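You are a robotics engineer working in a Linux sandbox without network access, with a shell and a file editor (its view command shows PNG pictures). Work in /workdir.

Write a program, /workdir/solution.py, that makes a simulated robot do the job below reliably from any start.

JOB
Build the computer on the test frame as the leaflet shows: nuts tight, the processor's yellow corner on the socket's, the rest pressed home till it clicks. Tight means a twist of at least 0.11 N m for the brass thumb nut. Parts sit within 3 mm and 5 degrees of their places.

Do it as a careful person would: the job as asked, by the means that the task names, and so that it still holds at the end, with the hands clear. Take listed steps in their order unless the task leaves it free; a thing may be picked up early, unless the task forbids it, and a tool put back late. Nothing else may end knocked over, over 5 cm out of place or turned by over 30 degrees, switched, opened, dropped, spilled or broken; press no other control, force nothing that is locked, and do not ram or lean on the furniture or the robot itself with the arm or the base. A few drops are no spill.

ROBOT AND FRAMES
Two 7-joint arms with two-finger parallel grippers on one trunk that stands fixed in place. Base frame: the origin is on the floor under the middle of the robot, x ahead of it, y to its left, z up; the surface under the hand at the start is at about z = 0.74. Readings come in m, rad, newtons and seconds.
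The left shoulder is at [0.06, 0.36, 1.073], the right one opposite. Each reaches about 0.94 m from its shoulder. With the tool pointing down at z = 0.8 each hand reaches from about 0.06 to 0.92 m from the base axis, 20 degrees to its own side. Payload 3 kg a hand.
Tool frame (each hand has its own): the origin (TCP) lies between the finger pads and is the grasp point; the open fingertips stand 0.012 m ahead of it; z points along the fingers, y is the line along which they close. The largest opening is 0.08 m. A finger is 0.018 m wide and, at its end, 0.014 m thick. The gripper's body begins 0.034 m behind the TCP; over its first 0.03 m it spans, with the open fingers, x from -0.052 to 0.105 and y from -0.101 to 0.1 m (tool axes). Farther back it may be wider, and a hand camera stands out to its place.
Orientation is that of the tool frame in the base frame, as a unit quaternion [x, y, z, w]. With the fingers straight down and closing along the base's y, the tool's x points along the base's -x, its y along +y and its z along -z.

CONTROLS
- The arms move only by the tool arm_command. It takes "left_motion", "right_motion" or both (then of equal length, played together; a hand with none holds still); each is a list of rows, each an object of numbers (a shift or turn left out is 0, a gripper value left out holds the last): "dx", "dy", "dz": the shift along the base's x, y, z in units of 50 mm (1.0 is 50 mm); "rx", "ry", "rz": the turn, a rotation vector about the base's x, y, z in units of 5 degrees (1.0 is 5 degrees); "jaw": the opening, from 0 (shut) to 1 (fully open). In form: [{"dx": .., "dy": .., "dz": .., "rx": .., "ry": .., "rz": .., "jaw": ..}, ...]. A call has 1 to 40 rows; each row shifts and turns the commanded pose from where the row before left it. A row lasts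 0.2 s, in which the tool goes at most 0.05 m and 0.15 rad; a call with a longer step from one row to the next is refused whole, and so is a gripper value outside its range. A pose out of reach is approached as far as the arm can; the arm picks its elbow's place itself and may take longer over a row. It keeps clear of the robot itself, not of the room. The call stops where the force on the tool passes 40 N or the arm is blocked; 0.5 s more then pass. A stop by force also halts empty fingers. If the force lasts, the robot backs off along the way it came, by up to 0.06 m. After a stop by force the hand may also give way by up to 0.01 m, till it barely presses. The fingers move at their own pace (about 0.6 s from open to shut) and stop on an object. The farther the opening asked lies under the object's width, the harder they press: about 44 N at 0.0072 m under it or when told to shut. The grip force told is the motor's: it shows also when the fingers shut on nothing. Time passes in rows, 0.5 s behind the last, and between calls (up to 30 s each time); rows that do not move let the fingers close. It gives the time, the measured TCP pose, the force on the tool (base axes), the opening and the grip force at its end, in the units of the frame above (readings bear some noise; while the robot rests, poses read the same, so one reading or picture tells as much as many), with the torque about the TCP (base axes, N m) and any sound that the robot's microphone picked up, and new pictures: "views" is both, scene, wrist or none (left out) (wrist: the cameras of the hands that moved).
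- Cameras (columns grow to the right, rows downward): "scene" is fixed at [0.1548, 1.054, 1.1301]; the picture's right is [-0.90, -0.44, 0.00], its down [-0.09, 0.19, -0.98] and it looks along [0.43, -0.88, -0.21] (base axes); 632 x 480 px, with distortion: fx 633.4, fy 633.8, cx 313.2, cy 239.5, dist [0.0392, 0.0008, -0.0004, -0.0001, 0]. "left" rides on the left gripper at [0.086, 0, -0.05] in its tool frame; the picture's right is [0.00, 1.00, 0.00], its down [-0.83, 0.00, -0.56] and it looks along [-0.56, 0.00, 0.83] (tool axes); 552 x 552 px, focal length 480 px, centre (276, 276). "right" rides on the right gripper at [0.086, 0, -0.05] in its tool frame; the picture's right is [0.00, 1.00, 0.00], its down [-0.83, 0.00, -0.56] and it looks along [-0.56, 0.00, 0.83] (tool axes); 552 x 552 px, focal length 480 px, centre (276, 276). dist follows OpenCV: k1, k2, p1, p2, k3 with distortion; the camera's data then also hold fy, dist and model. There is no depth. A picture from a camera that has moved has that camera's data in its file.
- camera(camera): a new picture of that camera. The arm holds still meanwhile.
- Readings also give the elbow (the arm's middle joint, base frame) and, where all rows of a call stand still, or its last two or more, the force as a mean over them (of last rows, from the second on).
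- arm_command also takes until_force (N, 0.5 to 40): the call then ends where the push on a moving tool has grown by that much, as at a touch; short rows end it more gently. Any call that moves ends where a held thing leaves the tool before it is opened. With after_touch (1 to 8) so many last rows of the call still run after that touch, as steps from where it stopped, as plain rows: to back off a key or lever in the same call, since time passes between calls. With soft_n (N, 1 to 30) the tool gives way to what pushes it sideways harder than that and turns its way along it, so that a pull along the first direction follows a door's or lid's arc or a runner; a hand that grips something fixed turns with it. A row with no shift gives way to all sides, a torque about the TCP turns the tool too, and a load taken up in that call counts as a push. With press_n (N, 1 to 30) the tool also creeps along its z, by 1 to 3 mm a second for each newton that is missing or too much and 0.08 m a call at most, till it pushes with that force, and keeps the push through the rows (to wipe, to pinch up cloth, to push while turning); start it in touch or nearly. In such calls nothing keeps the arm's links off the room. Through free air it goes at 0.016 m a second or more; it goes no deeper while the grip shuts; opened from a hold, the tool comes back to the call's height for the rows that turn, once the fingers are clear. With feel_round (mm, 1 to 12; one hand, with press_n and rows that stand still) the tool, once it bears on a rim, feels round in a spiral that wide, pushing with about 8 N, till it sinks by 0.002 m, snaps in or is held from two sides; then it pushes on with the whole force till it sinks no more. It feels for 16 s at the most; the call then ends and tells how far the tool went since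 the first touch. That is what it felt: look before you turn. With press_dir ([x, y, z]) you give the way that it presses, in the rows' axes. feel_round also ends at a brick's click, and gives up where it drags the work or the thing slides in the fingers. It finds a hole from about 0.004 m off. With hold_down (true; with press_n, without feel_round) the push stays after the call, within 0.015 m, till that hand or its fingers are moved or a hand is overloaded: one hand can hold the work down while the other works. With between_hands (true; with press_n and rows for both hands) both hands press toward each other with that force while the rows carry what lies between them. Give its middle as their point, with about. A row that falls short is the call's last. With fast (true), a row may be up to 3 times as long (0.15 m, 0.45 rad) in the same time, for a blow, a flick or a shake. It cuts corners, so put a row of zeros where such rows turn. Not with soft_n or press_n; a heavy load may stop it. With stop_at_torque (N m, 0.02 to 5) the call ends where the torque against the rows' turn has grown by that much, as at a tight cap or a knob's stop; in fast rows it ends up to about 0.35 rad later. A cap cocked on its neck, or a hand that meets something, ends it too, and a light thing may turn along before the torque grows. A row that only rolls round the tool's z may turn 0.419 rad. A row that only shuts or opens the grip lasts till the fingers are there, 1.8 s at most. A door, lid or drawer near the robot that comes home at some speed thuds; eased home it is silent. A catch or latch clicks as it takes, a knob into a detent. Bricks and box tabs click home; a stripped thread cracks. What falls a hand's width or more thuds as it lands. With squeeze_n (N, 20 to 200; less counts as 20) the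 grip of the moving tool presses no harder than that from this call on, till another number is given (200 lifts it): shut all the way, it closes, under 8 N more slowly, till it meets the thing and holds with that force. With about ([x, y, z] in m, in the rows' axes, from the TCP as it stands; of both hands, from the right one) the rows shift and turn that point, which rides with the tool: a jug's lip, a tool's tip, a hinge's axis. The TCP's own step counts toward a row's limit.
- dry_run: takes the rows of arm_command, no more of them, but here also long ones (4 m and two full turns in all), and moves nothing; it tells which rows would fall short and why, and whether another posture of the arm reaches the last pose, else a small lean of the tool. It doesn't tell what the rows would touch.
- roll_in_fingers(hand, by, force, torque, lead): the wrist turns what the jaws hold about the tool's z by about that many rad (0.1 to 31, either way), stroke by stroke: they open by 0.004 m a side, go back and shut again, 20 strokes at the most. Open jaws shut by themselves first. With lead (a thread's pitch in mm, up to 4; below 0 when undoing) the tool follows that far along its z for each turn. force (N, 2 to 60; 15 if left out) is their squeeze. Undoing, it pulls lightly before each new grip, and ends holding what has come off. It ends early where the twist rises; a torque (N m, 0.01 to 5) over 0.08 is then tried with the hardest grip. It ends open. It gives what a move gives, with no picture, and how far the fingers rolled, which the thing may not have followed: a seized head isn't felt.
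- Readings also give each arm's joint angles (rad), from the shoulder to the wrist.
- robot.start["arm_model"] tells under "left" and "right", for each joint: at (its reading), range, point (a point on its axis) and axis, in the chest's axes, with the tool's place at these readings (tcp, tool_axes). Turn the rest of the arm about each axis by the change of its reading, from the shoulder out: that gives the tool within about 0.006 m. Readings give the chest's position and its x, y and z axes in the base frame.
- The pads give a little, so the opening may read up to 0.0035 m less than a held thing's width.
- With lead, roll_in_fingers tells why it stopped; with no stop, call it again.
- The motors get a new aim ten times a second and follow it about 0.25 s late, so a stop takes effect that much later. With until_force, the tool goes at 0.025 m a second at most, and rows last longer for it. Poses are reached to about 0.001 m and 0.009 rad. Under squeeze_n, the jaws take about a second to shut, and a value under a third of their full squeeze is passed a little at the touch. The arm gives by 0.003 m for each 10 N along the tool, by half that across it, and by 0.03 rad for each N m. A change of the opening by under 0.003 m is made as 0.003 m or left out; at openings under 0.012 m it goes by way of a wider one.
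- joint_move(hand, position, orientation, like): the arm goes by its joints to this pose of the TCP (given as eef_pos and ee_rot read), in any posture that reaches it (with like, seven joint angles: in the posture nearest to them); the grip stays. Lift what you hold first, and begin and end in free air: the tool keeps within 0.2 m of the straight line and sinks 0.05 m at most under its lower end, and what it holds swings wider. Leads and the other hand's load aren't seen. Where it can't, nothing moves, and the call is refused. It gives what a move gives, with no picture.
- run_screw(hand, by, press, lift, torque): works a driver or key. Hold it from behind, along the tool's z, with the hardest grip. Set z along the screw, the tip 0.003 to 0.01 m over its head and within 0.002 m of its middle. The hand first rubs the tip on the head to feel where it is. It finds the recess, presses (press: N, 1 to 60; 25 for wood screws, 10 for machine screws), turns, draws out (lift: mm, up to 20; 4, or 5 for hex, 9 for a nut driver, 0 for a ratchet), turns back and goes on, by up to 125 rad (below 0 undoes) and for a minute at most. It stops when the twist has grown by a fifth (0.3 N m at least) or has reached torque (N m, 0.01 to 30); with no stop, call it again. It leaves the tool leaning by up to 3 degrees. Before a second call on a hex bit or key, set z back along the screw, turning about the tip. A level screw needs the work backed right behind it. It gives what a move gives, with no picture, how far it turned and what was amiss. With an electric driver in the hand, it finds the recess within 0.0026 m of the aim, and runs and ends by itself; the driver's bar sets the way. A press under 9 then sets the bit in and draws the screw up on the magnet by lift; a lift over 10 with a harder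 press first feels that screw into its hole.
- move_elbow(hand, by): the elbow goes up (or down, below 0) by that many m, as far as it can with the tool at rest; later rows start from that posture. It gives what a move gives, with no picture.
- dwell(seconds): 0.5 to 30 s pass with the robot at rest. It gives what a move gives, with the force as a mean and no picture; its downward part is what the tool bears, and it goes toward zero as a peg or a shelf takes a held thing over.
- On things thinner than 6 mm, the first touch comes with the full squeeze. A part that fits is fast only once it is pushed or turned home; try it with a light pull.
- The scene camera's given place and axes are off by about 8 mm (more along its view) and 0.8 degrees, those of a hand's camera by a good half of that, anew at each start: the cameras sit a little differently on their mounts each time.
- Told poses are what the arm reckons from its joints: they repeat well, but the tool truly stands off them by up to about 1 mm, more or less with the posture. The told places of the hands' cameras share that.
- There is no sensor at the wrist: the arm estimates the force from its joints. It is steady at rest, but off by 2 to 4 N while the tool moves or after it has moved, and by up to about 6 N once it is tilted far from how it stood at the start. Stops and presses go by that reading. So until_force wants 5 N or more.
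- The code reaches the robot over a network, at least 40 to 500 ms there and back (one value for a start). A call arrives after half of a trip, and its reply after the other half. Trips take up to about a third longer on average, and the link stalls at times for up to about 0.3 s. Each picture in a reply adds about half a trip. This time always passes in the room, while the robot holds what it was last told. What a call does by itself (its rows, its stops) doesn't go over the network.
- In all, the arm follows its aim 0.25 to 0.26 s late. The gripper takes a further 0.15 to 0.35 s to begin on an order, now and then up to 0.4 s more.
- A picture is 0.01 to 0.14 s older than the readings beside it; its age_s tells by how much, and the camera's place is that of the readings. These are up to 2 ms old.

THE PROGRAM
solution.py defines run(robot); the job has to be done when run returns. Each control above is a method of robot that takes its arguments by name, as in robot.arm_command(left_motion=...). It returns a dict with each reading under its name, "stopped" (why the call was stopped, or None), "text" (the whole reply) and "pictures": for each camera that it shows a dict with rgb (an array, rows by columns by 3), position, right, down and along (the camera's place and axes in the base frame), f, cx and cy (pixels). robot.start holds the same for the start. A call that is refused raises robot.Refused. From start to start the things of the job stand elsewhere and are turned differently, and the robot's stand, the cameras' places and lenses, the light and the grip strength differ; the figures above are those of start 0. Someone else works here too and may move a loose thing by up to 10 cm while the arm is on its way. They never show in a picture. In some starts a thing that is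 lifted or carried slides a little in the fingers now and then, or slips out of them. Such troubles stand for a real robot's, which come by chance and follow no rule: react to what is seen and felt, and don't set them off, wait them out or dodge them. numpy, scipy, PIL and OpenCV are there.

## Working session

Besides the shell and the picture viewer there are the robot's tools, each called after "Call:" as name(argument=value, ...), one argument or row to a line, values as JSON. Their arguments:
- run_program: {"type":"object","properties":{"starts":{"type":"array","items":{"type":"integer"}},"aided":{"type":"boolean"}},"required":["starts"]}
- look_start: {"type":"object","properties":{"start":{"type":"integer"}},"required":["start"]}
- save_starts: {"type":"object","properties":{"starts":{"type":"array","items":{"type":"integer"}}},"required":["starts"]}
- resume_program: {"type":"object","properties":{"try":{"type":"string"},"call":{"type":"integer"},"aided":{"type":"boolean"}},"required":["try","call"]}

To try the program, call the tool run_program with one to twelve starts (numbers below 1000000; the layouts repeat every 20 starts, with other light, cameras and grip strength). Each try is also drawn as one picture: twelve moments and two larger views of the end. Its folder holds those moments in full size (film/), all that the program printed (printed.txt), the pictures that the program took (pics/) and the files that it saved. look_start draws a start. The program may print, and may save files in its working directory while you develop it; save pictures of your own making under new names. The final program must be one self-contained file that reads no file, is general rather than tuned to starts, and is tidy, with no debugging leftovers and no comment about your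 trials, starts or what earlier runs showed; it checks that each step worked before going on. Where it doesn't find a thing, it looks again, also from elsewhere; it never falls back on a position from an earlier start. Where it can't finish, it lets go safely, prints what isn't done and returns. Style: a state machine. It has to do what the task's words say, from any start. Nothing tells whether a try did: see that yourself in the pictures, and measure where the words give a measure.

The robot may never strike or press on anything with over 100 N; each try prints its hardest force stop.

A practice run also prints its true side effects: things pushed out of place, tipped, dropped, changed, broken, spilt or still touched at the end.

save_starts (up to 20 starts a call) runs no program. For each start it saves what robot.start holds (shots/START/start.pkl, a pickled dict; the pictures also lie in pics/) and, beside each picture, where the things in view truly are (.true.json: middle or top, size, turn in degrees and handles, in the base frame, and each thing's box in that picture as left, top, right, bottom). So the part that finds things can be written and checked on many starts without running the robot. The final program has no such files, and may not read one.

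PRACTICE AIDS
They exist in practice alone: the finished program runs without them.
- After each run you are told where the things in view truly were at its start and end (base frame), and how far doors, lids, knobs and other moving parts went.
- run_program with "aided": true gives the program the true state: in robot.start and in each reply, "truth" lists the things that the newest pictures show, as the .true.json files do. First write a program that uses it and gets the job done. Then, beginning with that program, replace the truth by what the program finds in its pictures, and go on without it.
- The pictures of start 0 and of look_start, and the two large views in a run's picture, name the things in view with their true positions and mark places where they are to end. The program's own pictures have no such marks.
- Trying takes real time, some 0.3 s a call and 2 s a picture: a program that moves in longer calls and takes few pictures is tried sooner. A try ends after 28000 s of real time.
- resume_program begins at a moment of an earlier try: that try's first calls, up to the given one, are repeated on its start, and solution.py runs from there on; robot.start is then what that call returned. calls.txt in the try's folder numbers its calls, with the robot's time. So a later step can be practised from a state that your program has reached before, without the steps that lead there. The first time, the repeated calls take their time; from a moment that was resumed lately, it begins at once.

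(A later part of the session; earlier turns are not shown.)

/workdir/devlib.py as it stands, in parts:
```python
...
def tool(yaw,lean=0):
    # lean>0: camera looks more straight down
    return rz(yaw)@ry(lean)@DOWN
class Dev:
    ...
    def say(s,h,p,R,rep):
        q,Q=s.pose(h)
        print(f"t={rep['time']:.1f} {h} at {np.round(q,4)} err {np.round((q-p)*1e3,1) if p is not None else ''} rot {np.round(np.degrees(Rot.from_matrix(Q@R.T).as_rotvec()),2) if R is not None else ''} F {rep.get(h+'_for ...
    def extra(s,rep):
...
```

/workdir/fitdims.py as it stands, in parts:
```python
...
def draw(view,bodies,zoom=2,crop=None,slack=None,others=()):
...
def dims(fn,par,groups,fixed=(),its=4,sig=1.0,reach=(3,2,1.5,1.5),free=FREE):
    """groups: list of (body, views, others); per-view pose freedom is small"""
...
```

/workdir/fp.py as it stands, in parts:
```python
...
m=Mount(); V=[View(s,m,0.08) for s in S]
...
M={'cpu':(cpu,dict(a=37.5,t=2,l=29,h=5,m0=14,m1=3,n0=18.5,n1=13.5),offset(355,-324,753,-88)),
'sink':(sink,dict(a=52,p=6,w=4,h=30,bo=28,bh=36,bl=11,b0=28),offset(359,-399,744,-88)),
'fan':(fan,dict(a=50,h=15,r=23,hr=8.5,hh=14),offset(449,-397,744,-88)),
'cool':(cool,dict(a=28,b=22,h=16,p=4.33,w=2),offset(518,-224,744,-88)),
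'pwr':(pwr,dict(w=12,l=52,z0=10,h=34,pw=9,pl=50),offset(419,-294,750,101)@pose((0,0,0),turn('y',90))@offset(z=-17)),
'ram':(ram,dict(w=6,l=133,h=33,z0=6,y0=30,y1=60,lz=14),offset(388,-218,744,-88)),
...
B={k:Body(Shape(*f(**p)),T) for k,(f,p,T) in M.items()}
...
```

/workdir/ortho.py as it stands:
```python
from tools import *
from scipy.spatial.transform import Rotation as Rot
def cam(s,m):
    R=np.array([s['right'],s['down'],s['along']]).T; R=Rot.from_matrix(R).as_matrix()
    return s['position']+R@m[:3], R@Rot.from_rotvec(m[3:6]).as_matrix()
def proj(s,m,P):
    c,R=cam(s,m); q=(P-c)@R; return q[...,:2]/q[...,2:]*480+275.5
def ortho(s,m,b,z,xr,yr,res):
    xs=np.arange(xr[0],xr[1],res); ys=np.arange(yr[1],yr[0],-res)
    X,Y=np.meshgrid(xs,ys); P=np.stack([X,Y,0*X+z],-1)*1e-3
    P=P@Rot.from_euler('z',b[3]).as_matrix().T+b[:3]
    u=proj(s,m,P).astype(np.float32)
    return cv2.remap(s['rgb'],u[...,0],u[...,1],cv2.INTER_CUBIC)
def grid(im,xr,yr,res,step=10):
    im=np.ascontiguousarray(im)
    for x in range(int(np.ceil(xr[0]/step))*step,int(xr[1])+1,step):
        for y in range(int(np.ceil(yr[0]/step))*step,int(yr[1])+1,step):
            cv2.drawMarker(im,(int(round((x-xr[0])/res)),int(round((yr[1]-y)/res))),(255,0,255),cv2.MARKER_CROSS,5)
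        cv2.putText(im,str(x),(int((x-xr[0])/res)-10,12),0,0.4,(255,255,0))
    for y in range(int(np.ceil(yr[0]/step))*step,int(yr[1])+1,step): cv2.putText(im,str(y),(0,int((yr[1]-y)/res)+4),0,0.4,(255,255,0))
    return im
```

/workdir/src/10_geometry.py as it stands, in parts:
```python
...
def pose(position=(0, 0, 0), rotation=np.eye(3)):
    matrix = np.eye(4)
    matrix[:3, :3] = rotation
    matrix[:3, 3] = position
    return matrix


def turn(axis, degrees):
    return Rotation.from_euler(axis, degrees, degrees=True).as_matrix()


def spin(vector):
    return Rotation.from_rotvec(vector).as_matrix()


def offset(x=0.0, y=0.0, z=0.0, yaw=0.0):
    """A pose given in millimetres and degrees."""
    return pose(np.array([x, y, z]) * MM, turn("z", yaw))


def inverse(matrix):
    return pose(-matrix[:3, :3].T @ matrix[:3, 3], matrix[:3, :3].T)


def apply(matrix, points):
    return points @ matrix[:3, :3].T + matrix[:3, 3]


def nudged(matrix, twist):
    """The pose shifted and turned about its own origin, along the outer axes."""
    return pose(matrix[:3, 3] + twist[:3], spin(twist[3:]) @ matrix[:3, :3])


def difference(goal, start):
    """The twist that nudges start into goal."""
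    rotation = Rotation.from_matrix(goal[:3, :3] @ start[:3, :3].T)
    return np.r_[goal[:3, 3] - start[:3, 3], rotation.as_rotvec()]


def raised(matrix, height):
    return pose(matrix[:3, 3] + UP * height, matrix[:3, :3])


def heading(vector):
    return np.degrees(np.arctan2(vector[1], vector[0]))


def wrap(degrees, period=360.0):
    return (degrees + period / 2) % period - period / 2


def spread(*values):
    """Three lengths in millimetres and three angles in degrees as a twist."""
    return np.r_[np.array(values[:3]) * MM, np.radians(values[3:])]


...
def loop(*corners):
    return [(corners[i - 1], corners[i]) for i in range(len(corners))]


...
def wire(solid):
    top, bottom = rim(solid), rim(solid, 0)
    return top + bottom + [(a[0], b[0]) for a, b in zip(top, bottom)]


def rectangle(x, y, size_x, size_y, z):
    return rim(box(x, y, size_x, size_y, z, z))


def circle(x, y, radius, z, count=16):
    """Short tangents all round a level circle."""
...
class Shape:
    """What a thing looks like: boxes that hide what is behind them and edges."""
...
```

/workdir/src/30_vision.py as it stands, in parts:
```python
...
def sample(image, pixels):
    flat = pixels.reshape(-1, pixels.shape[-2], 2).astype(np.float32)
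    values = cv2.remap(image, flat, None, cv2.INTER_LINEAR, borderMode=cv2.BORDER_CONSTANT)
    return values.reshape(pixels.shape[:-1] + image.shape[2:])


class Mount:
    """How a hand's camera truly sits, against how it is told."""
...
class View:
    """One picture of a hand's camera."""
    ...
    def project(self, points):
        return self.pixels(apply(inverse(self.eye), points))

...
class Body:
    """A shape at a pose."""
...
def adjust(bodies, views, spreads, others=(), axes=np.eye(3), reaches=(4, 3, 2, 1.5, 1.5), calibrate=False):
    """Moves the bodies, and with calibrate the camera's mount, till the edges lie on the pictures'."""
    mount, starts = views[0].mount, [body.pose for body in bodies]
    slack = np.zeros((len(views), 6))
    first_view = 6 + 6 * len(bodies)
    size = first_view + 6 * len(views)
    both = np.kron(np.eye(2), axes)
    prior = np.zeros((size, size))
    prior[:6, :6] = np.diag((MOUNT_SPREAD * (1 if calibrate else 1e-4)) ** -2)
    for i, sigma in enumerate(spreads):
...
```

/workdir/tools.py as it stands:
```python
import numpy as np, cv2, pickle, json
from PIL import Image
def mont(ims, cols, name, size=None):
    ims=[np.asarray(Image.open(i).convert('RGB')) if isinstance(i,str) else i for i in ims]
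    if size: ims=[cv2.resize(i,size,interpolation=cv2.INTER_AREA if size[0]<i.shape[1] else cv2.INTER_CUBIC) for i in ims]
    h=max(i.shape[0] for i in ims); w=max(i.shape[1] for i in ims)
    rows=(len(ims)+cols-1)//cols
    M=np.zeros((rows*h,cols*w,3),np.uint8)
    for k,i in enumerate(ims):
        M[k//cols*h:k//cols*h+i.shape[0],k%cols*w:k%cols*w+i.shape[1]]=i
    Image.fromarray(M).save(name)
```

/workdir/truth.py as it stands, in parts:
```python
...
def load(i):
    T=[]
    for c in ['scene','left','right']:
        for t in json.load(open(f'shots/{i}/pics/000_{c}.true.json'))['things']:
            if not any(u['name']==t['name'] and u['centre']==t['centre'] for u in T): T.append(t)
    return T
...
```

View /workdir/tmp/a.png

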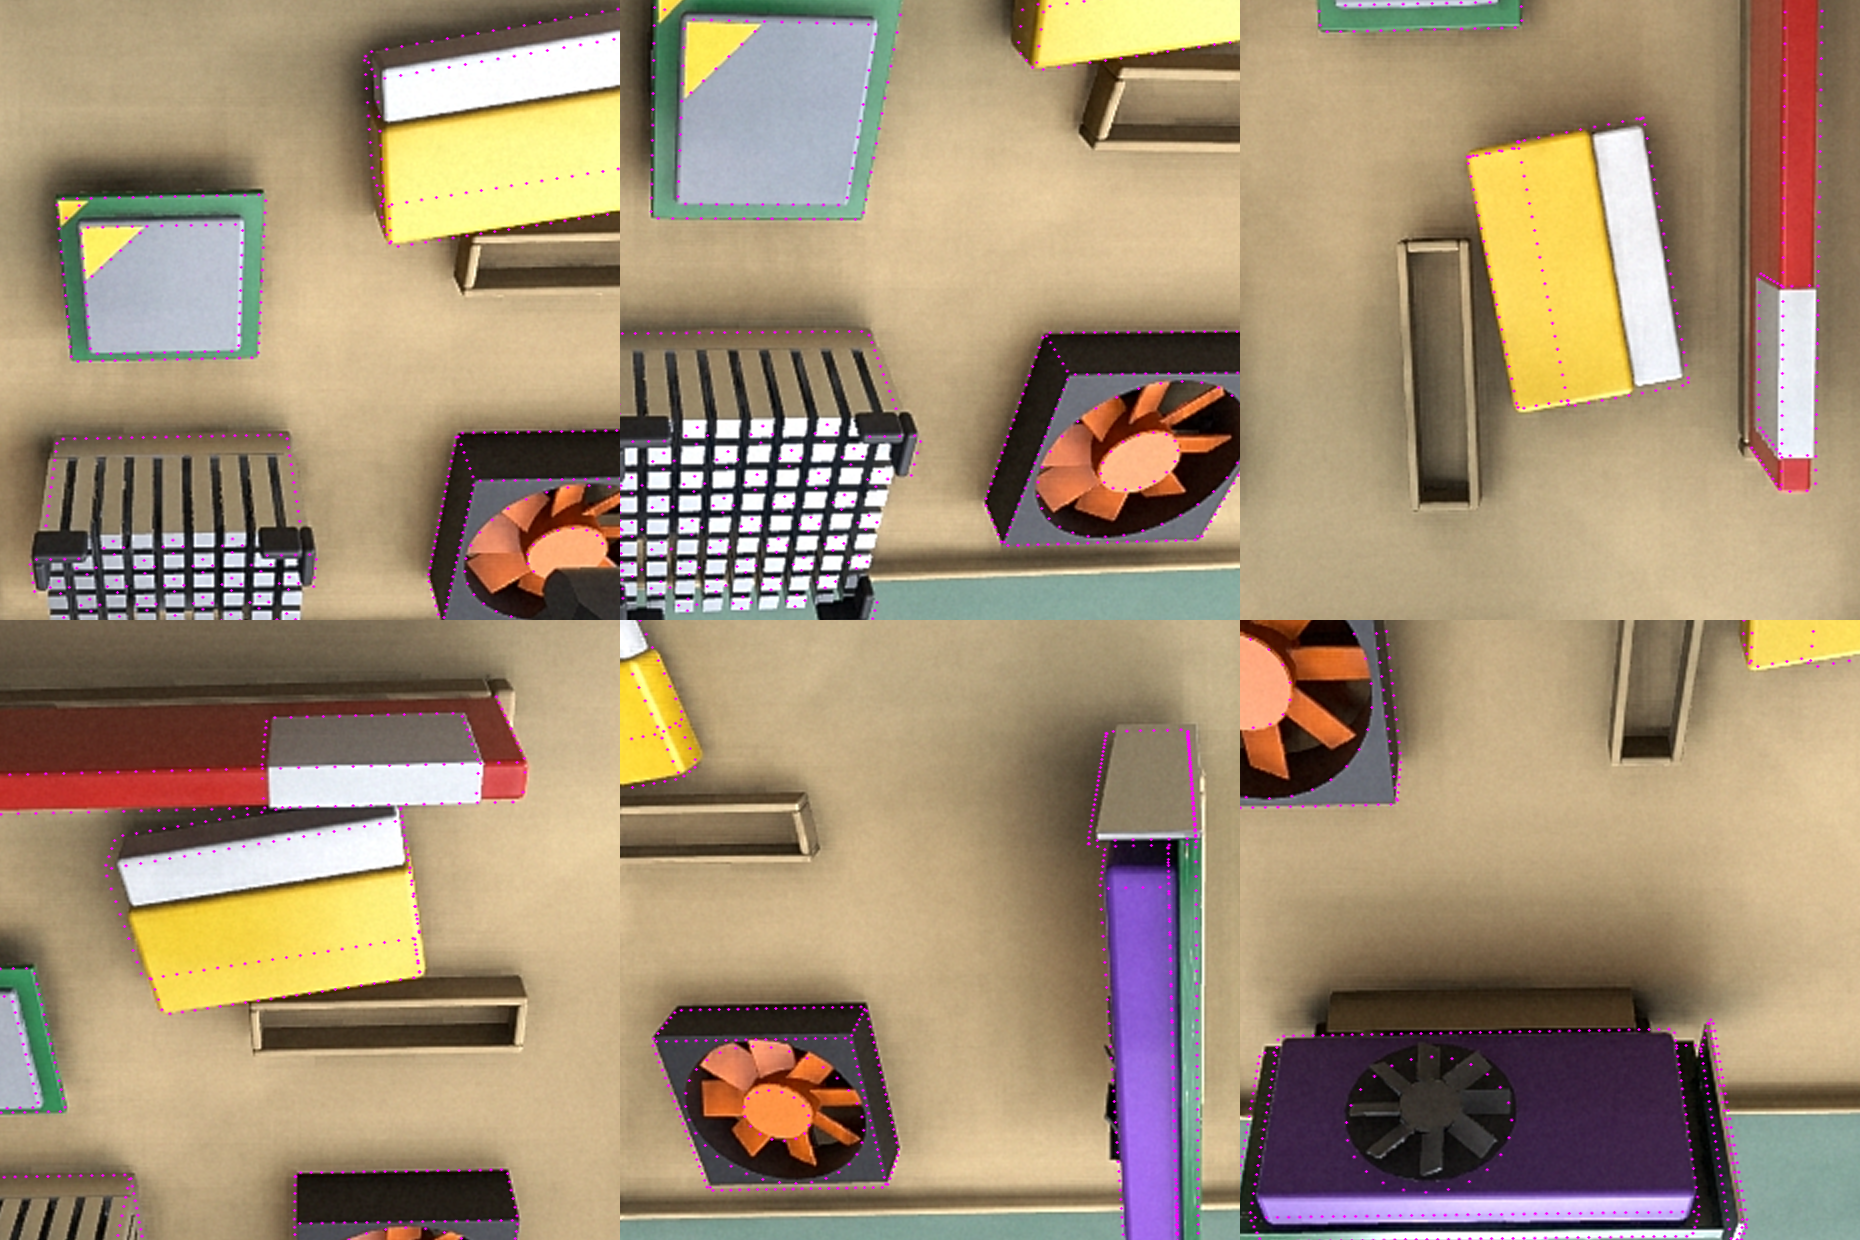

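```bash
cd /workdir; sed -i "s/offset(419,-294,750,101)@/offset(419,-294,750,281)@/" fp.py; cat > fp2.py <<'E'
from fp import *
m.error=pickle.load(open('tmp/fp_m.pkl','rb'))
P={k:M[k][1] for k in M}
P['gpu'].update(py0=3,by0=-8,by1=8.5,fr=22,fx=14,sy0=-7.5,sh=67,sx0=-52,sx1=52)
TIGHT=spread(30,30,0.02,2,2,30)
for rnd in range(2):
  for k in M:
    vs=[v for v,s in zip(V,S) if s['tag'] in (k.rstrip('2'),'tray')]
    T=B[k].pose; 
    P[k],st=dims(M[k][0],P[k],[(B[k],vs,[b for b in B.values() if b is not B[k]])],fixed=['bl','b0']+(['z0'] if k.startswith('ram') else [])+(['px0','py1'] if k=='gpu' else []),free=TIGHT,reach=(4,3,2,1.5) if k!='sink' else (2,2,1.5,1.5))
    print('    ',k,np.round(B[k].pose[:3,3]*1e3,1),np.round(Rotation.from_matrix(B[k].pose[:3,:3]).as_euler('xyz',degrees=True),1))
  sl=adjust(list(B.values()),V[::2],[FREE]*8,calibrate=True,reaches=(2,2,1.5)); print(difference(m.error,np.eye(4))*1e3,np.round(sl.std(0)*1e3,2),[round(float(b.pose[2,3]*1e3),1) for b in B.values()])
pickle.dump((m.error,P,{k:b.pose for k,b in B.items()}),open('tmp/fp2.pkl','wb'))
mont([draw(V[i],[B['gpu']],2,620) for i in (54,57,58,59,60,61)],3,'tmp/a.png')
E
time python3 fp2.py | tail -17
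```

```text
a=37.27 t=0.80(±0.17) l=29.55 h=3.22(±0.17) m0=13.93(±0.71) m1=2.93(±0.71) n0=17.93(±0.71) n1=12.93(±0.71) | support [0.57]
     cpu [ 355.9 -324.1  753. ] [ -0.6   0.1 -88.3]
a=51.51 p=6.25 w=4.38 h=29.36(±0.14) bo=27.66 bh=35.07(±0.15) | support [0.58]
     sink [ 359.  -399.2  743.7] [ -0.1  -0.1 -88.2]
a=50.00 h=14.62 r=23.31 hr=9.02 hh=14.05 | support [0.69]
     fan [ 448.9 -396.4  743.5] [ -0.   -0.  -88.2]
a=27.84 b=21.99 h=15.45 p=4.32 w=2.30 | support [0.72]
     cool [ 518.6 -224.1  743.7] [  0.4  -0.  -88.1]
w=9.74(±0.16) l=51.44 z0=9.41 h=33.52 pw=8.62(±0.17) pl=49.64 | support [0.59]
     pwr [ 416.2 -277.6  749.4] [-11.2  89.2 -90.7]
w=5.58 l=132.15 h=32.60(±0.16) y0=30.21 y1=60.33 lz=13.29(±0.21) | support [0.58]
     ram [ 388.3 -217.9  743.9] [ -0.1   0.5 -88.2]
w=5.54 l=132.10 h=32.62(±0.16) y0=30.16 y1=60.29 lz=13.38(±0.20) | support [0.57]
     ram2 [ 389.6 -258.1  743.8] [ -0.1   0.  -88.2]
px1=58.88 py0=4.18 pz0=7.26(±0.24) ph=66.22(±0.14) sx0=-50.82 sx1=50.63 sy0=-7.63 sz0=12.49(±0.19) sh=63.56(±0.14) bx0=-59.56 bx1=-59.19 by0=-8.37 by1=8.82 bz0=11.57(±0.35) bh=71.34(±0.18) fx=13.37(±0.21) fz=40.82(±0.24) fr=22.50(±0.14) | support [0.43]
     gpu [ 551.5 -353.7  743.3] [  0.8   0.4 -87.9]
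[-0.38976108  2.76191369 -0.64322411  1.12705119 12.56990971 -2.20357965] [0.15 0.12 0.22 0.44 0.43 0.78] [753.2, 743.8, 743.3, 743.7, 748.9, 743.8, 743.7, 743.2]
real	0m14.359s
user	0m13.643s
sys	0m0.897s
```

View /workdir/tmp/a.png

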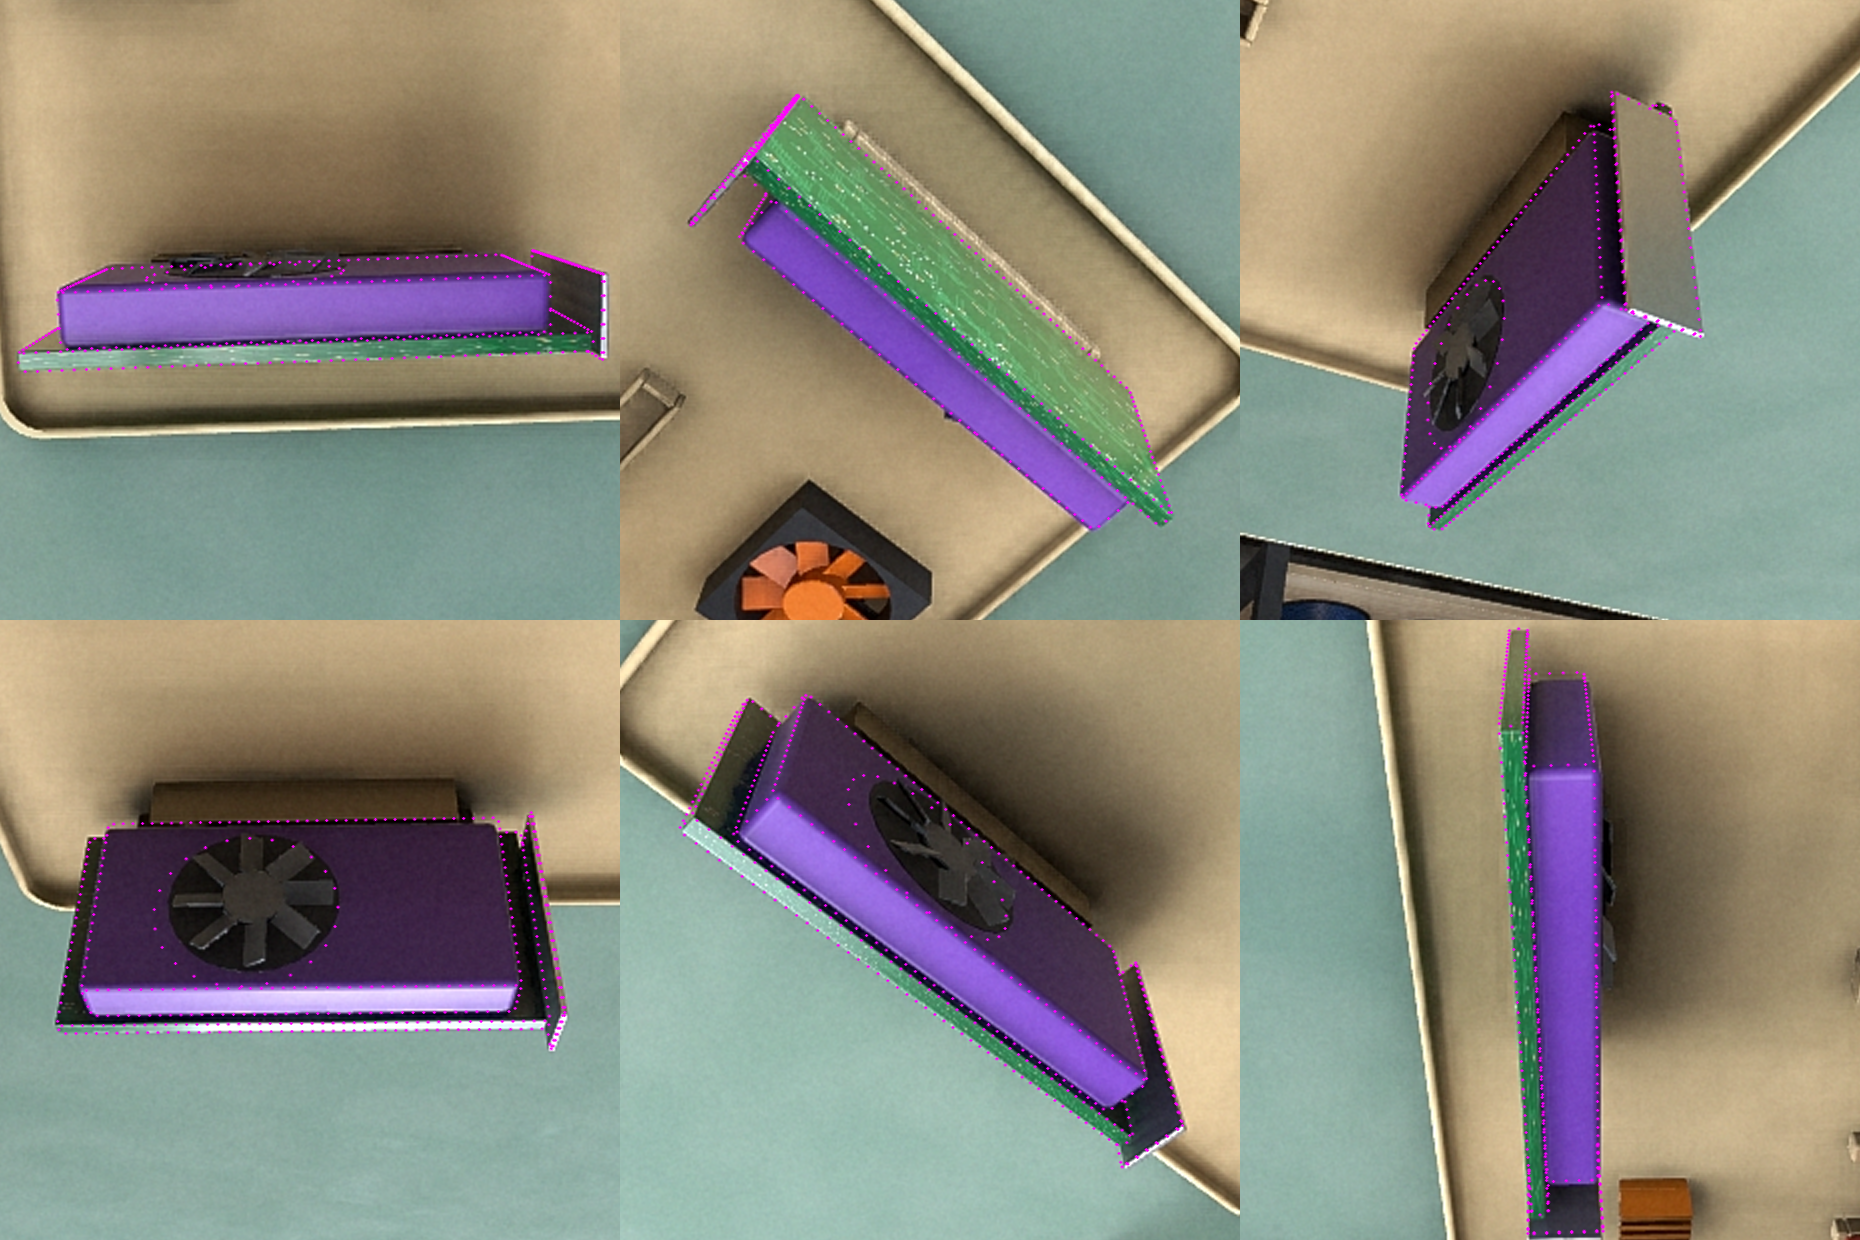

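```bash
cd /workdir; python3 -c "
from tools import *
S=pickle.load(open('runs/004_start10/shots.pkl','rb'))
q=np.array([s['q'] for s in S])
for j in range(7):
    st=np.arange(0.0021,0.012,0.000002)
    c=np.abs(np.exp(2j*np.pi*q[:,j][None]/st[:,None]).mean(1)); k=c.argmax(); print(j+1,round(st[k],6),round(c[k],2))
"
cat > fp3.py <<'E'
from fb import *
m.error,par=pickle.load(open('tmp/fb.pkl','rb'))
def frame(a,t,d,hr,hh,sr,sh):
    p=box(0,0,a,a,0,t); L=rim(p)+rim(p,0)
    for x in (-d,d):
        for y in (-d,d): L+=circle(x,y,hr,hh,8)
    return [p],L
F=Body(Shape(*frame(210,8,77,4,20,1.5,36)),offset(429.5,-25,740,-86))
adjust([F],V[13:],[FREE],reaches=(8,6,4,3,2)); print(F.pose[:3,3],F.support)
from ortho import ortho,grid
ims=[]
for v in (V[14],V[15],V[4]):
  for x,y in ((77,77),(-77,77),(-77,-77)):
    c=apply(F.pose,np.array([x,y,0])*MM); e=v.eye[:3,3]-c; e[2]=0; e/=np.linalg.norm(e); side=np.cross(UP,e)
    a,z=np.meshgrid(np.arange(-12,12,0.1),np.arange(42,0,-0.1)); P=c+(a[...,None]*side+z[...,None]*UP)*MM
    ims.append(grid(sample(v.rgb,v.project(P)),(-12,12),(0,42),0.1,5))
mont(ims[:8],8,'tmp/a.png')
E
python3 fp3.py
```

```text
1 0.002342 0.54
2 0.002342 0.54
3 0.002342 0.46
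4 0.002344 0.43
5 0.002342 0.61
6 0.002342 0.6
7 0.002342 0.52
[ 0.43098862 -0.02413034  0.73973559] 0.615601635243519
```

View /workdir/tmp/a.png

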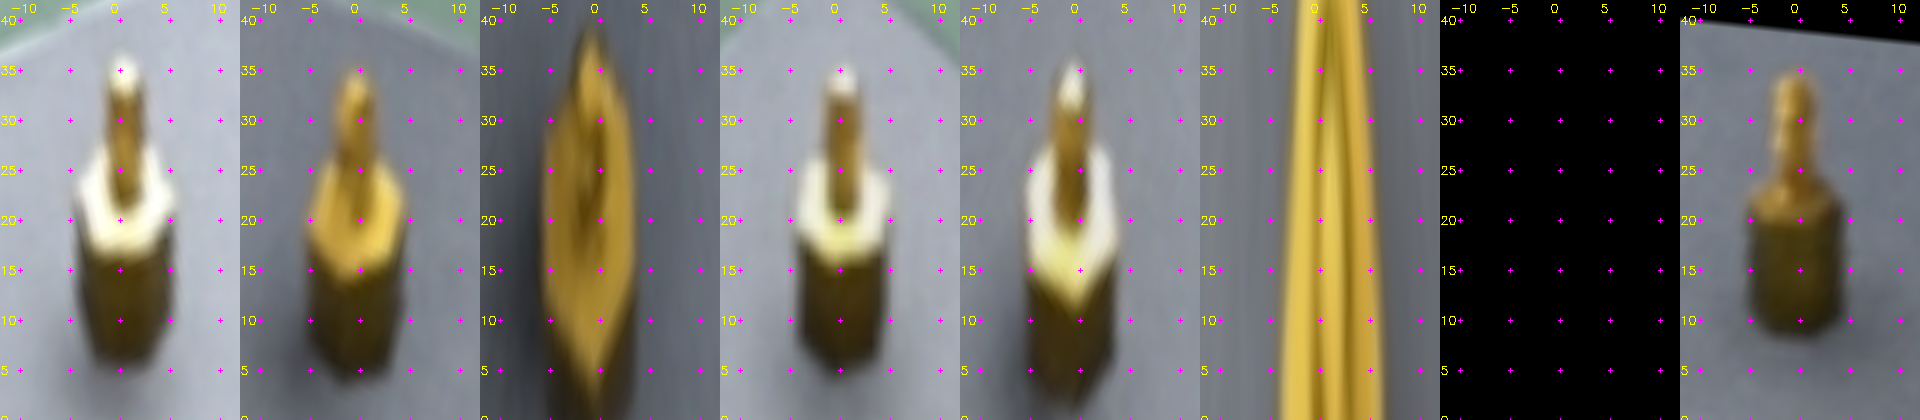

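```bash
cd /workdir; cat > src/20_shapes.py <<'E'


CORNERS = [(-1, -1), (-1, 1), (1, 1), (1, -1)]
STUD_PITCH = 77.0
STUD_TOP = 36.0
BOARD_SEAT = 23.6


def corner_clips(x, y, reach, length, low, high):
    """Four L-shaped clips round a square: their walls and outer upper edges."""
    solids, lines = [], []
    for a, b in CORNERS:
        tip = (x + a * reach, y + b * reach, high)
        lines += [(tip, (tip[0] - a * length, tip[1], high)), (tip, (tip[0], tip[1] - b * length, high))]
        solids += [box(tip[0] - a * length / 2, tip[1] - b, length, 2, low, high),
                   box(tip[0] - a, tip[1] - b * length / 2, 2, length, low, high)]
    return solids, lines


def frame_shape():
    plate = box(0, 0, 210, 210, 0, 10)
    lines = rim(plate)
    for a, b in CORNERS:
        lines += circle(a * STUD_PITCH, b * STUD_PITCH, 4.6, 22, 12)
    return Shape([plate], lines, 5)


def board_shape():
    plate, ports = box(0, 0, 170.4, 170.4, -1.6, 0), box(-73.3, 0, 24, 80, 0, 31.5)
    slots = [box(31, 12, 7.1, 138.6, 0, 6.8), box(53, 12, 7.1, 138.6, 0, 6.8), box(-4, -66, 92, 6.9, 0, 6.4)]
    power, chipset = box(75, 0, 13.9, 54.8, 0, 10), box(-20, -36, 32, 26.2, 0, 4.4)
    solids, lines = corner_clips(-20, 22, 30.5, 11, 0, 14.6)
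    solids += [plate, ports, power, chipset, box(-20, 22, 43.3, 43.3, 0, 3.7)] + slots
    for solid in [plate, ports, power, chipset] + slots:
        lines += rim(solid)
    lines += rectangle(75, 0, 9.4, 50.4, 10) + rectangle(-20, -36, 29.1, 23.1, 4.4)
    lines += rectangle(-20, 22, 43.3, 43.3, 5.4)[::2] + rectangle(-20, 22, 37.9, 37.9, 3.7)[::2]
    lines += loop((-39, 2.9, 3.7), (-26.1, 2.9, 3.7), (-39, 15.8, 3.7))
    for a, b in CORNERS:
        lines += circle(a * STUD_PITCH, b * STUD_PITCH, 2.25, 0, 12)
    for k in range(6):
        lines += circle(-46 + 11 * k, 66, 2.9, 7.7, 8)
    return Shape(solids, lines)


def nut_shape():
    return Shape([box(0, 0, 11, 11, 0, 15.9)], circle(0, 0, 7.9, 16, 24) + circle(0, 0, 2.0, 16, 8))


def processor_shape():
    plate, lid = box(0, 0, 37.4, 37.4, 0, 1.6), box(0, 0, 29.6, 29.6, 1.6, 4.2)
    marks = [((-14, -3, 4.2), (-3, -14, 4.2)), ((-18, -13, 1.6), (-13, -18, 1.6))]
    return Shape([plate, lid], rim(plate) + rim(lid) + marks, 1.5)


def cooler_shape():
    block = box(0, 0, 27.9, 22, 0, 15.8)
    lines = wire(block)[4:]
    for k in range(-3, 4):
        lines += rectangle(4.32 * k, 0, 2.2, 22, 15.8)
    return Shape([block], lines, 2)


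def sink_shape():
    block = box(0, 0, 51.8, 51.8, 0, 29.7)
    solids, lines = corner_clips(0, 0, 27.7, 11, 28, 35.4)
    for i in range(-4, 5):
        for j in range(-4, 5):
            if abs(i) + abs(j) < 7 and (i + j) % 2 == 0:
                lines += rectangle(6.25 * i, 6.25 * j, 4.3, 4.3, 29.7)
    return Shape(solids + [block], lines + wire(block)[4:])


def fan_shape():
    block = box(0, 0, 50, 50, 0, 15)
    return Shape([block * [1, 1, 0.9]], wire(block) + circle(0, 0, 23.3, 15, 40) + circle(0, 0, 9, 14.4, 20), 2)


def power_shape():
    case, plug = box(0, 0, 11.4, 51.5, 9.6, 33.7), box(0, 0, 8.8, 49.7, 0, 9.6)
    return Shape([case, plug], wire(case) + wire(plug)[4:], 2)


def memory_shape():
    stick = box(0, 0, 5.6, 132.2, 6, 32.7)
    lines = rim(stick) + wire(stick)[8:]
    for side in (-2.8, 2.8):
        lines += loop((side, 30.2, 32.7), (side, 30.2, 13.4), (side, 60.3, 13.4), (side, 60.3, 32.7))[1:]
    return Shape([stick], lines + rectangle(0, 45.25, 5.6, 30.1, 32.7)[1::2], 1.8)


def card_shape():
    plate, shroud = box(0, 6.1, 118, 3.8, 7.5, 66.6), box(0, -1.7, 100.6, 11.8, 13.5, 64)
    bracket = box(-59.4, 0.2, 1, 17, 12, 71.8)
    return Shape([plate, shroud, bracket], wire(plate) + wire(shroud) + wire(bracket))
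E
cat > src/40_motion.py <<'E'


# ---------------------------------------------------------------- arms

DOWN = np.diag([-1.0, 1.0, -1.0])
SHOULDER = {"left": np.array([0.06, 0.36, 1.073]), "right": np.array([0.06, -0.36, 1.073])}
WRIST_MIDDLE = {"left": -45.0, "right": 45.0}
FULL_OPENING = 0.08


def facing(yaw, lean=0.0):
    """Fingers down, the camera looking along yaw; with lean it looks more steeply down."""
    return turn("z", yaw) @ turn("y", lean) @ DOWN


class Arm:
    """One arm, moved to absolute poses."""

    def __init__(self, robot, side):
        self.robot, self.side, self.mount = robot, side, Mount()
        self.sounds = []
        self.note(robot.start)
        self.aim = self.pose

    def note(self, reply):
        side = self.side
        self.pose = pose(reply[side + "_eef_pos"], Rotation.from_quat(reply[side + "_ee_rot"]).as_matrix())
        self.force, self.opening = np.array(reply[side + "_force"]), reply[side + "_grip_width"]
        self.text, self.stopped = reply["text"], reply["stopped"]

    def wrist(self, place):
        """The yaw of a tool pose, counted from the middle of the wrist's travel."""
        middle = heading(place[:3, 3] - SHOULDER[self.side]) + WRIST_MIDDLE[self.side]
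        return wrap(heading(place[:3, 1]) - 90 - middle)

    def play(self, path, jaw=None, **options):
        """Runs rows through these poses. False if the call ended early."""
        for first in range(0, len(path), 40):
            rows = []
            for place in path[first:first + 40]:
                twist = difference(place, self.aim)
                values = np.r_[twist[:3] / 0.05, np.degrees(twist[3:]) / 5]
                rows.append(dict(zip(("dx", "dy", "dz", "rx", "ry", "rz"), values.tolist())))
                if jaw is not None:
                    rows[-1]["jaw"] = float(np.clip(jaw / FULL_OPENING, 0, 1))
                self.aim = place
            self.note(self.robot.arm_command(**{self.side + "_motion": rows}, **options))
            if self.stopped or "out of reach" in self.text:
                self.aim = self.pose
                return False
        if "press_n" in options or "soft_n" in options:
            self.aim = self.pose
        return True

    def path(self, start, goal, step=0.04, angle=0.13):
        """A straight way, turning the way round that the wrist allows."""
        swing = wrap(heading(goal[:3, 3] - SHOULDER[self.side]) - heading(start[:3, 3] - SHOULDER[self.side]))
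        yaw = self.wrist(goal) - self.wrist(start) + swing
        rest = Rotation.from_matrix(turn("z", -yaw) @ goal[:3, :3] @ start[:3, :3].T).as_rotvec()
        shift = goal[:3, 3] - start[:3, 3]
        count = int(max(np.linalg.norm(shift) / step, np.hypot(np.radians(yaw), np.linalg.norm(rest)) / angle)) + 1
        return [pose(start[:3, 3] + shift * s, turn("z", yaw * s) @ spin(rest * s) @ start[:3, :3])
                for s in np.arange(1, count + 1) / count]

    def move(self, *goals, step=0.04, angle=0.13, **options):
        path = [self.aim]
        for goal in goals:
            path += self.path(path[-1], goal, step, angle)
        return self.play(path[1:], **options)

    def grip(self, opening, **options):
        self.play([self.aim], jaw=opening, **options)

    def look(self):
        reply = self.robot.camera(camera=self.side)
        self.note(reply)
        view = View(reply["pictures"][self.side], self.mount, self.opening)
        self.pose = view.tool
        return view

    def viewpoint(self, target, distance, yaw, lean):
        """The tool pose from which the camera looks straight at a point."""
        rotation = facing(yaw, lean)
        return pose(target - rotation @ (CAMERA[:3, 3] + distance * CAMERA[:3, 2]), rotation)
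E
cat > dev.py <<'E'
import pickle, sys, glob, time, re
for f in sorted(glob.glob('/workdir/src/*.py')):
    exec(compile(open(f).read(),f,'exec'))
class Rec:
    """Development only: logs every call and keeps the pictures."""
    def __init__(s,robot):
        s._r=robot; s.start=robot.start; s.Refused=robot.Refused; s.shots=[]; s.f=open('log.txt','w'); s.n=0; s.tag=''
    def log(s,*a): print(*a,file=s.f,flush=True)
    def __getattr__(s,name):
        fn=getattr(s._r,name)
        def call(**k):
            try: rep=fn(**k)
            except s._r.Refused as e:
                s.log('REFUSED',name,str(e)[:300]); raise
            s.n+=1
            h=k.get('hand') or k.get('camera') or ('left' if 'left_motion' in k else 'right')
            opts={a:(b if not a.endswith('motion') else len(b)) for a,b in k.items() if a not in('hand','camera')}
            ex=[l for l in rep['text'].split('\n') if not l.startswith(('left_','right_','chest','time','left joints','right joints','pictures','truth'))]
            if name=='camera':
                p=dict(rep['pictures'][h]); p.update(hand=h,width=rep.get(h+'_grip_width'),tag=s.tag,truth=rep.get('truth'),call=s.n); s.shots.append(p)
                s.log(f'#{s.n} shot {len(s.shots)-1} {h} {s.tag}')
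            elif name=='dry_run': s.log(f'#{s.n} dry',rep['text'][:200].replace('\n',' | '))
            else:
                R=Rotation.from_quat(rep[h+'_ee_rot']).as_matrix()@DOWN
                e=Rotation.from_matrix(R).as_euler('ZYX',degrees=True)
                s.log(f"#{s.n} t={rep['time']:.0f} {h[0]} {name[:4]} {' '.join(f'{a[-6:]}={b:.3g}' if isinstance(b,float) else f'{a[-6:]}={b}' for a,b in opts.items())} | {' '.join(f'{x*1e3:.1f}' for x in rep[h+'_eef_pos'])} ypr {e[0]:.1f} {e[1]:.1f} {e[2]:.1f} F {rep[h+'_force']} T {rep[h+'_wrist_torque']} w {rep[h+'_grip_width']*1e3:.1f}/{rep[h+'_grip_force']:.0f}",*ex)
            return rep
        return call
    def save(s): pickle.dump(s.shots,open('shots.pkl','wb'))
def fmt(T): return ' '.join(f'{x*1e3:.2f}' for x in T[:3,3])+' / '+' '.join(f'{x:.2f}' for x in Rotation.from_matrix(T[:3,:3]).as_euler('ZYX',degrees=True))
def fd(t): return ' '.join(f'{x*1e3:.2f}' for x in t[:3])+' / '+' '.join(f'{x:.2f}' for x in np.degrees(t[3:]))
def main(fn):
    def run(robot):
        r=Rec(robot)
        try: fn(r)
        finally: r.save()
    return run
E
cat > solution.py <<'E'
import sys; sys.path.insert(0,'/workdir')
from dev import *
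def fine(arm,goal,pts,tol=0.3e-3,tries=8):
    rng=np.random.default_rng(0)
    for i in range(tries):
        e=apply(goal,pts)-apply(arm.pose,pts); m=np.linalg.norm(e[:,:2],axis=1).max()
        arm.robot.log('   fine',np.round(e*1e3,2).tolist())
        if m<tol: return
        arm.move(nudged(arm.aim,difference(goal,arm.pose)*0.7))
@main
def run(r):
    L,R=Arm(r,'left'),Arm(r,'right')
    L.mount.error=pickle.load(open('/workdir/tmp/fb.pkl','rb'))[0]; R.mount.error=pickle.load(open('/workdir/tmp/fp2.pkl','rb'))[0]
    B=Body(board_shape(),offset(410.2,281.7,754.3,-80.7)); F=Body(frame_shape(),offset(431,-24.1,740,-86))
    R.move(pose((0.42,-0.42,1.0),facing(0)))
    L.move(pose((0.42,0.2,1.0),facing(0)))
    vs=[]
    for yaw,lean,d in [(-30,20,0.28),(30,20,0.28),(0,0,0.28)]:
        L.move(L.viewpoint(F.pose[:3,3],d,yaw,lean)); vs.append(L.look())
    adjust([F],vs,[RESTING],reaches=(6,4,3,2,1.5)); r.log('frame',fmt(F.pose),F.support)
    L.move(L.viewpoint(B.pose[:3,3],0.25,9,10)); v=L.look(); adjust([B],[v],[RESTING]); r.log('board',fmt(B.pose),B.support)
    G=pose(np.array([-73.3,0,22])*MM,facing(90))
    g=B.pose@G
    L.move(raised(g,0.06),jaw=0.045); L.move(g,until_force=8); L.look(); L.grip(0); v=L.look()
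    adjust([B],[v],[RESTING]); r.log('inhand',fmt(inverse(v.tool)@B.pose),B.support); H=inverse(v.tool)@B.pose
    L.move(raised(L.aim,0.05),step=0.02); r.dwell(seconds=1); v=L.look(); B.pose=v.tool@H
    adjust([B],[v],[FREE]); r.log('inhand',fmt(inverse(v.tool)@B.pose),B.support); H=inverse(v.tool)@B.pose
    T=F.pose@offset(z=BOARD_SEAT)
    L.move(raised(T,0.04)@inverse(H),step=0.03); L.move(raised(T,0.017)@inverse(H),step=0.01); v=L.look(); B.pose=v.tool@H
    adjust([B],[v],[FREE]); r.log('inhand',fmt(inverse(v.tool)@B.pose),B.support); H=inverse(v.tool)@B.pose
    adjust([F],[v],[spread(.5,.5,.3,.1,.1,.2)],[B]); r.log('frame',fmt(F.pose),F.support)
    T=F.pose@offset(z=BOARD_SEAT)
    holes=apply(H,np.array([[a*77,b*77,0] for a,b in CORNERS])*MM)
    fine(L,raised(T,0.016)@inverse(H),holes)
    R.move(R.viewpoint(T[:3,3]+[0,-0.03,0.01],0.27,90,-15)); v=R.look()
    B2=Body(B.shape,L.pose@H); F2=Body(F.shape,F.pose); adjust([B2,F2],[v],[FREE,FREE],reaches=(8,6,4,3,2,1.5)); r.log('by right',fmt(B2.pose),fmt(F2.pose),fmt(inverse(F2.pose)@B2.pose))
    for i in range(10):
        if not L.move(raised(L.aim,-0.002),until_force=8): break
    L.look(); R.look()
    L.grip(0.045); L.move(raised(L.aim,0.06)); R.move(pose((0.42,-0.42,1.0),facing(0)))
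    L.move(L.viewpoint(T[:3,3],0.25,0,10),jaw=0.08); v=L.look(); B.pose=T; adjust([B,F],[v],[FREE,RESTING]); r.log('board',fmt(B.pose),fmt(F.pose),B.support)
E
```

```text
(no output)
```

Call:
run_program(
  starts=[10],
)

```text
start 10: the program crashed; ended at 6 s after 4 calls; force stops 0; side effects: none; picture: runs/005_start10/film.png
truly, at the start (base frame, m): test frame middle [0.429, -0.025, 0.758], turned -86.0 degrees; mainboard middle [0.409, 0.281, 0.77], turned -81.0 degrees; processor middle [0.355, -0.324, 0.755], turned -88.0 degrees; brass thumb nut middle [0.523, 0.391, 0.752], turned -81.0 degrees; brass thumb nut middle [0.532, 0.337, 0.752], turned -81.0 degrees; brass thumb nut middle [0.541, 0.282, 0.752], turned -81.0 degrees; brass thumb nut middle [0.549, 0.228, 0.752], turned -81.0 degrees; processor heat sink middle [0.359, -0.399, 0.762], turned -88.0 degrees; processor fan middle [0.449, -0.397, 0.751], turned -88.0 degrees; copper chipset cooler middle [0.518, -0.224, 0.752], turned -88.0 degrees; yellow power module middle [0.419, -0.294, 0.75], turned 101.0 degrees; red memory module middle [0.388, -0.218, 0.761], turned -88.0 degrees; red memory module middle [0.389, -0.258, 0.761], turned -88.0 degrees; purple graphics card middle [0.55, -0.354, 0.78], turned -88.0 degrees; black mainboard tray middle [0.436, 0.306, 0.746], turned -81.0 degrees; computer leaflet middle [0.723, 0.019, 0.873], turned -86.0 degrees
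truly, at the end (base frame, m): test frame middle [0.429, -0.025, 0.758], turned -86.0 degrees; mainboard middle [0.409, 0.281, 0.77], turned -81.0 degrees; processor middle [0.355, -0.324, 0.755], turned -88.0 degrees; brass thumb nut middle [0.523, 0.391, 0.752], turned -81.0 degrees; brass thumb nut middle [0.532, 0.337, 0.752], turned -81.0 degrees; brass thumb nut middle [0.541, 0.282, 0.752], turned -81.0 degrees; brass thumb nut middle [0.549, 0.228, 0.752], turned -81.0 degrees; processor heat sink middle [0.359, -0.399, 0.762], turned -88.0 degrees; processor fan middle [0.449, -0.397, 0.751], turned -88.0 degrees; copper chipset cooler middle [0.518, -0.224, 0.752], turned -88.0 degrees; yellow power module middle [0.419, -0.294, 0.75], turned 101.0 degrees; red memory module middle [0.388, -0.218, 0.761], turned -88.0 degrees; red memory module middle [0.389, -0.258, 0.761], turned -88.0 degrees; purple graphics card middle [0.55, -0.354, 0.78], turned -88.0 degrees; beige component tray middle [0.446, -0.312, 0.749], turned -88.0 degrees; computer leaflet middle [0.723, 0.019, 0.873], turned -86.0 degrees
Traceback (most recent call last):
  File "/workdir/dev.py", line 35, in run
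    try: fn(r)
         ~~^^^
  File "solution.py", line 19, in run
    L.move(L.viewpoint(F.pose[:3,3],d,yaw,lean)); vs.append(L.look())
                                                            ~~~~~~^^
  File "/workdir/src/40_motion.py", line 76, in look
    self.note(reply)
    ~~~~~~~~~^^^^^^^
  File "/workdir/src/40_motion.py", line 27, in note
    self.pose = pose(reply[side + "_eef_pos"], Rotation.from_quat(reply[side + "_ee_rot"]).as_matrix())
                     ~~~~~^^^^^^^^^^^^^^^^^^^
KeyError: 'left_eef_pos'
```

```bash
cd /workdir; cat > last.sh <<'E'
ls -d /workdir/runs/*/ | tail -${1:-1} | head -1
E
chmod +x last.sh; D=$(./last.sh); cat $D/log.txt | cut -c1-230; python3 -c "
from tools import *
S=pickle.load(open('$D/shots.pkl','rb'))
mont([s['rgb'] for s in S[5:11]],3,'tmp/a.png')"
```

```text
#1 t=2 r arm_ motion=8 | 419.3 -419.2 999.7 ypr -0.0 -0.1 0.1 F [-0.2, 0.6, -0.5] T [0.11, -0.09, 0.12] w 80.0/0
#2 t=4 l arm_ motion=6 | 419.2 200.7 999.5 ypr -0.0 -0.2 0.1 F [1.0, -0.1, 0.6] T [0.01, 0.17, -0.1] w 80.0/0
#3 t=6 l arm_ motion=6 | 426.5 -21.8 934.6 ypr -30.2 20.2 0.1 F [0.9, 1.4, -0.5] T [-0.12, 0.22, -0.11] w 80.0/0
#4 shot 0 left Traceback (most recent call last):
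  File "<string>", line 4, in <module>
    mont([s['rgb'] for s in S[5:11]],3,'tmp/a.png')
    ~~~~^^^^^^^^^^^^^^^^^^^^^^^^^^^^^^^^^^^^^^^^^^^
  File "/workdir/tools.py", line 6, in mont
    h=max(i.shape[0] for i in ims); w=max(i.shape[1] for i in ims)
ValueError: max() iterable argument is empty
```

View /workdir/tmp/a.png

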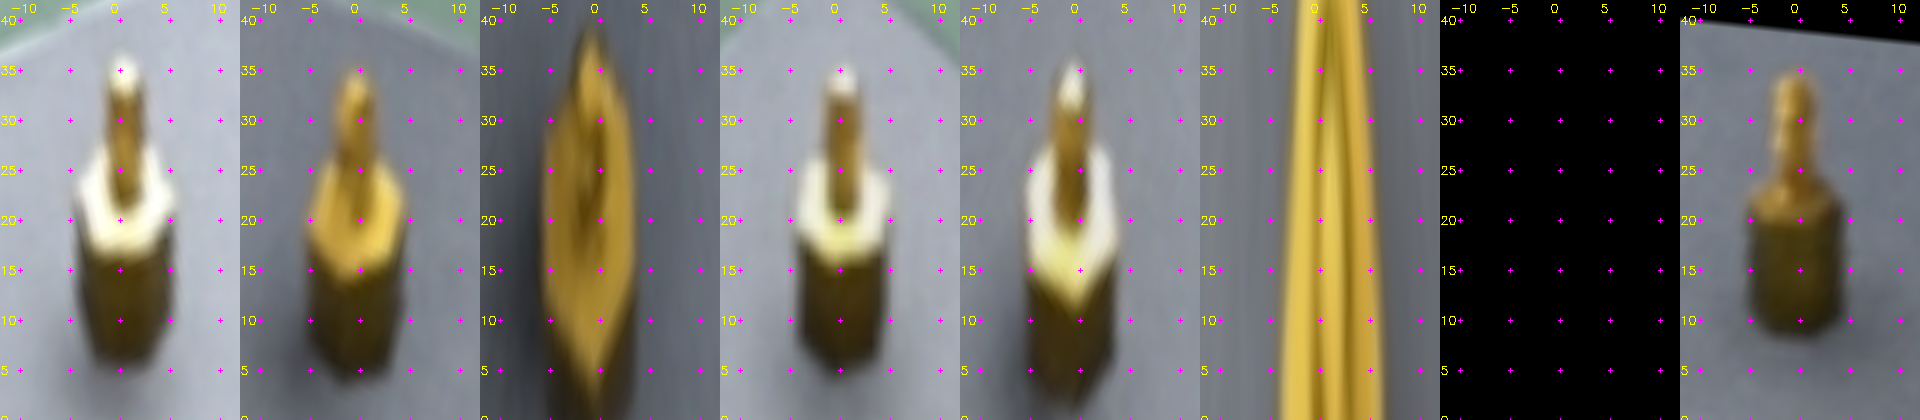

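```bash
cd /workdir; python3 - <<'E'
s=open('src/40_motion.py').read()
s=s.replace("""        reply = self.robot.camera(camera=self.side)
        self.note(reply)
        view = View(reply["pictures"][self.side], self.mount, self.opening)""","""        picture = self.robot.camera(camera=self.side)["pictures"][self.side]
        view = View(picture, self.mount, self.opening)""")
s=s.replace("return self.play(path[1:], **options)","return self.play(path[1:] + path[-1:], **options)")
open('src/40_motion.py','w').write(s)
s=open('dev.py').read()
s=s.replace("width=rep.get(h+'_grip_width')","width=s.w[h]").replace("s.tag=''","s.tag=''; s.w={h:robot.start.get(h+'_grip_width') for h in('left','right')}").replace("            s.n+=1\n","            s.n+=1\n            for h in s.w: s.w[h]=rep.get(h+'_grip_width',s.w[h])\n")
open('dev.py','w').write(s)
E
```

```text
(no output)
```

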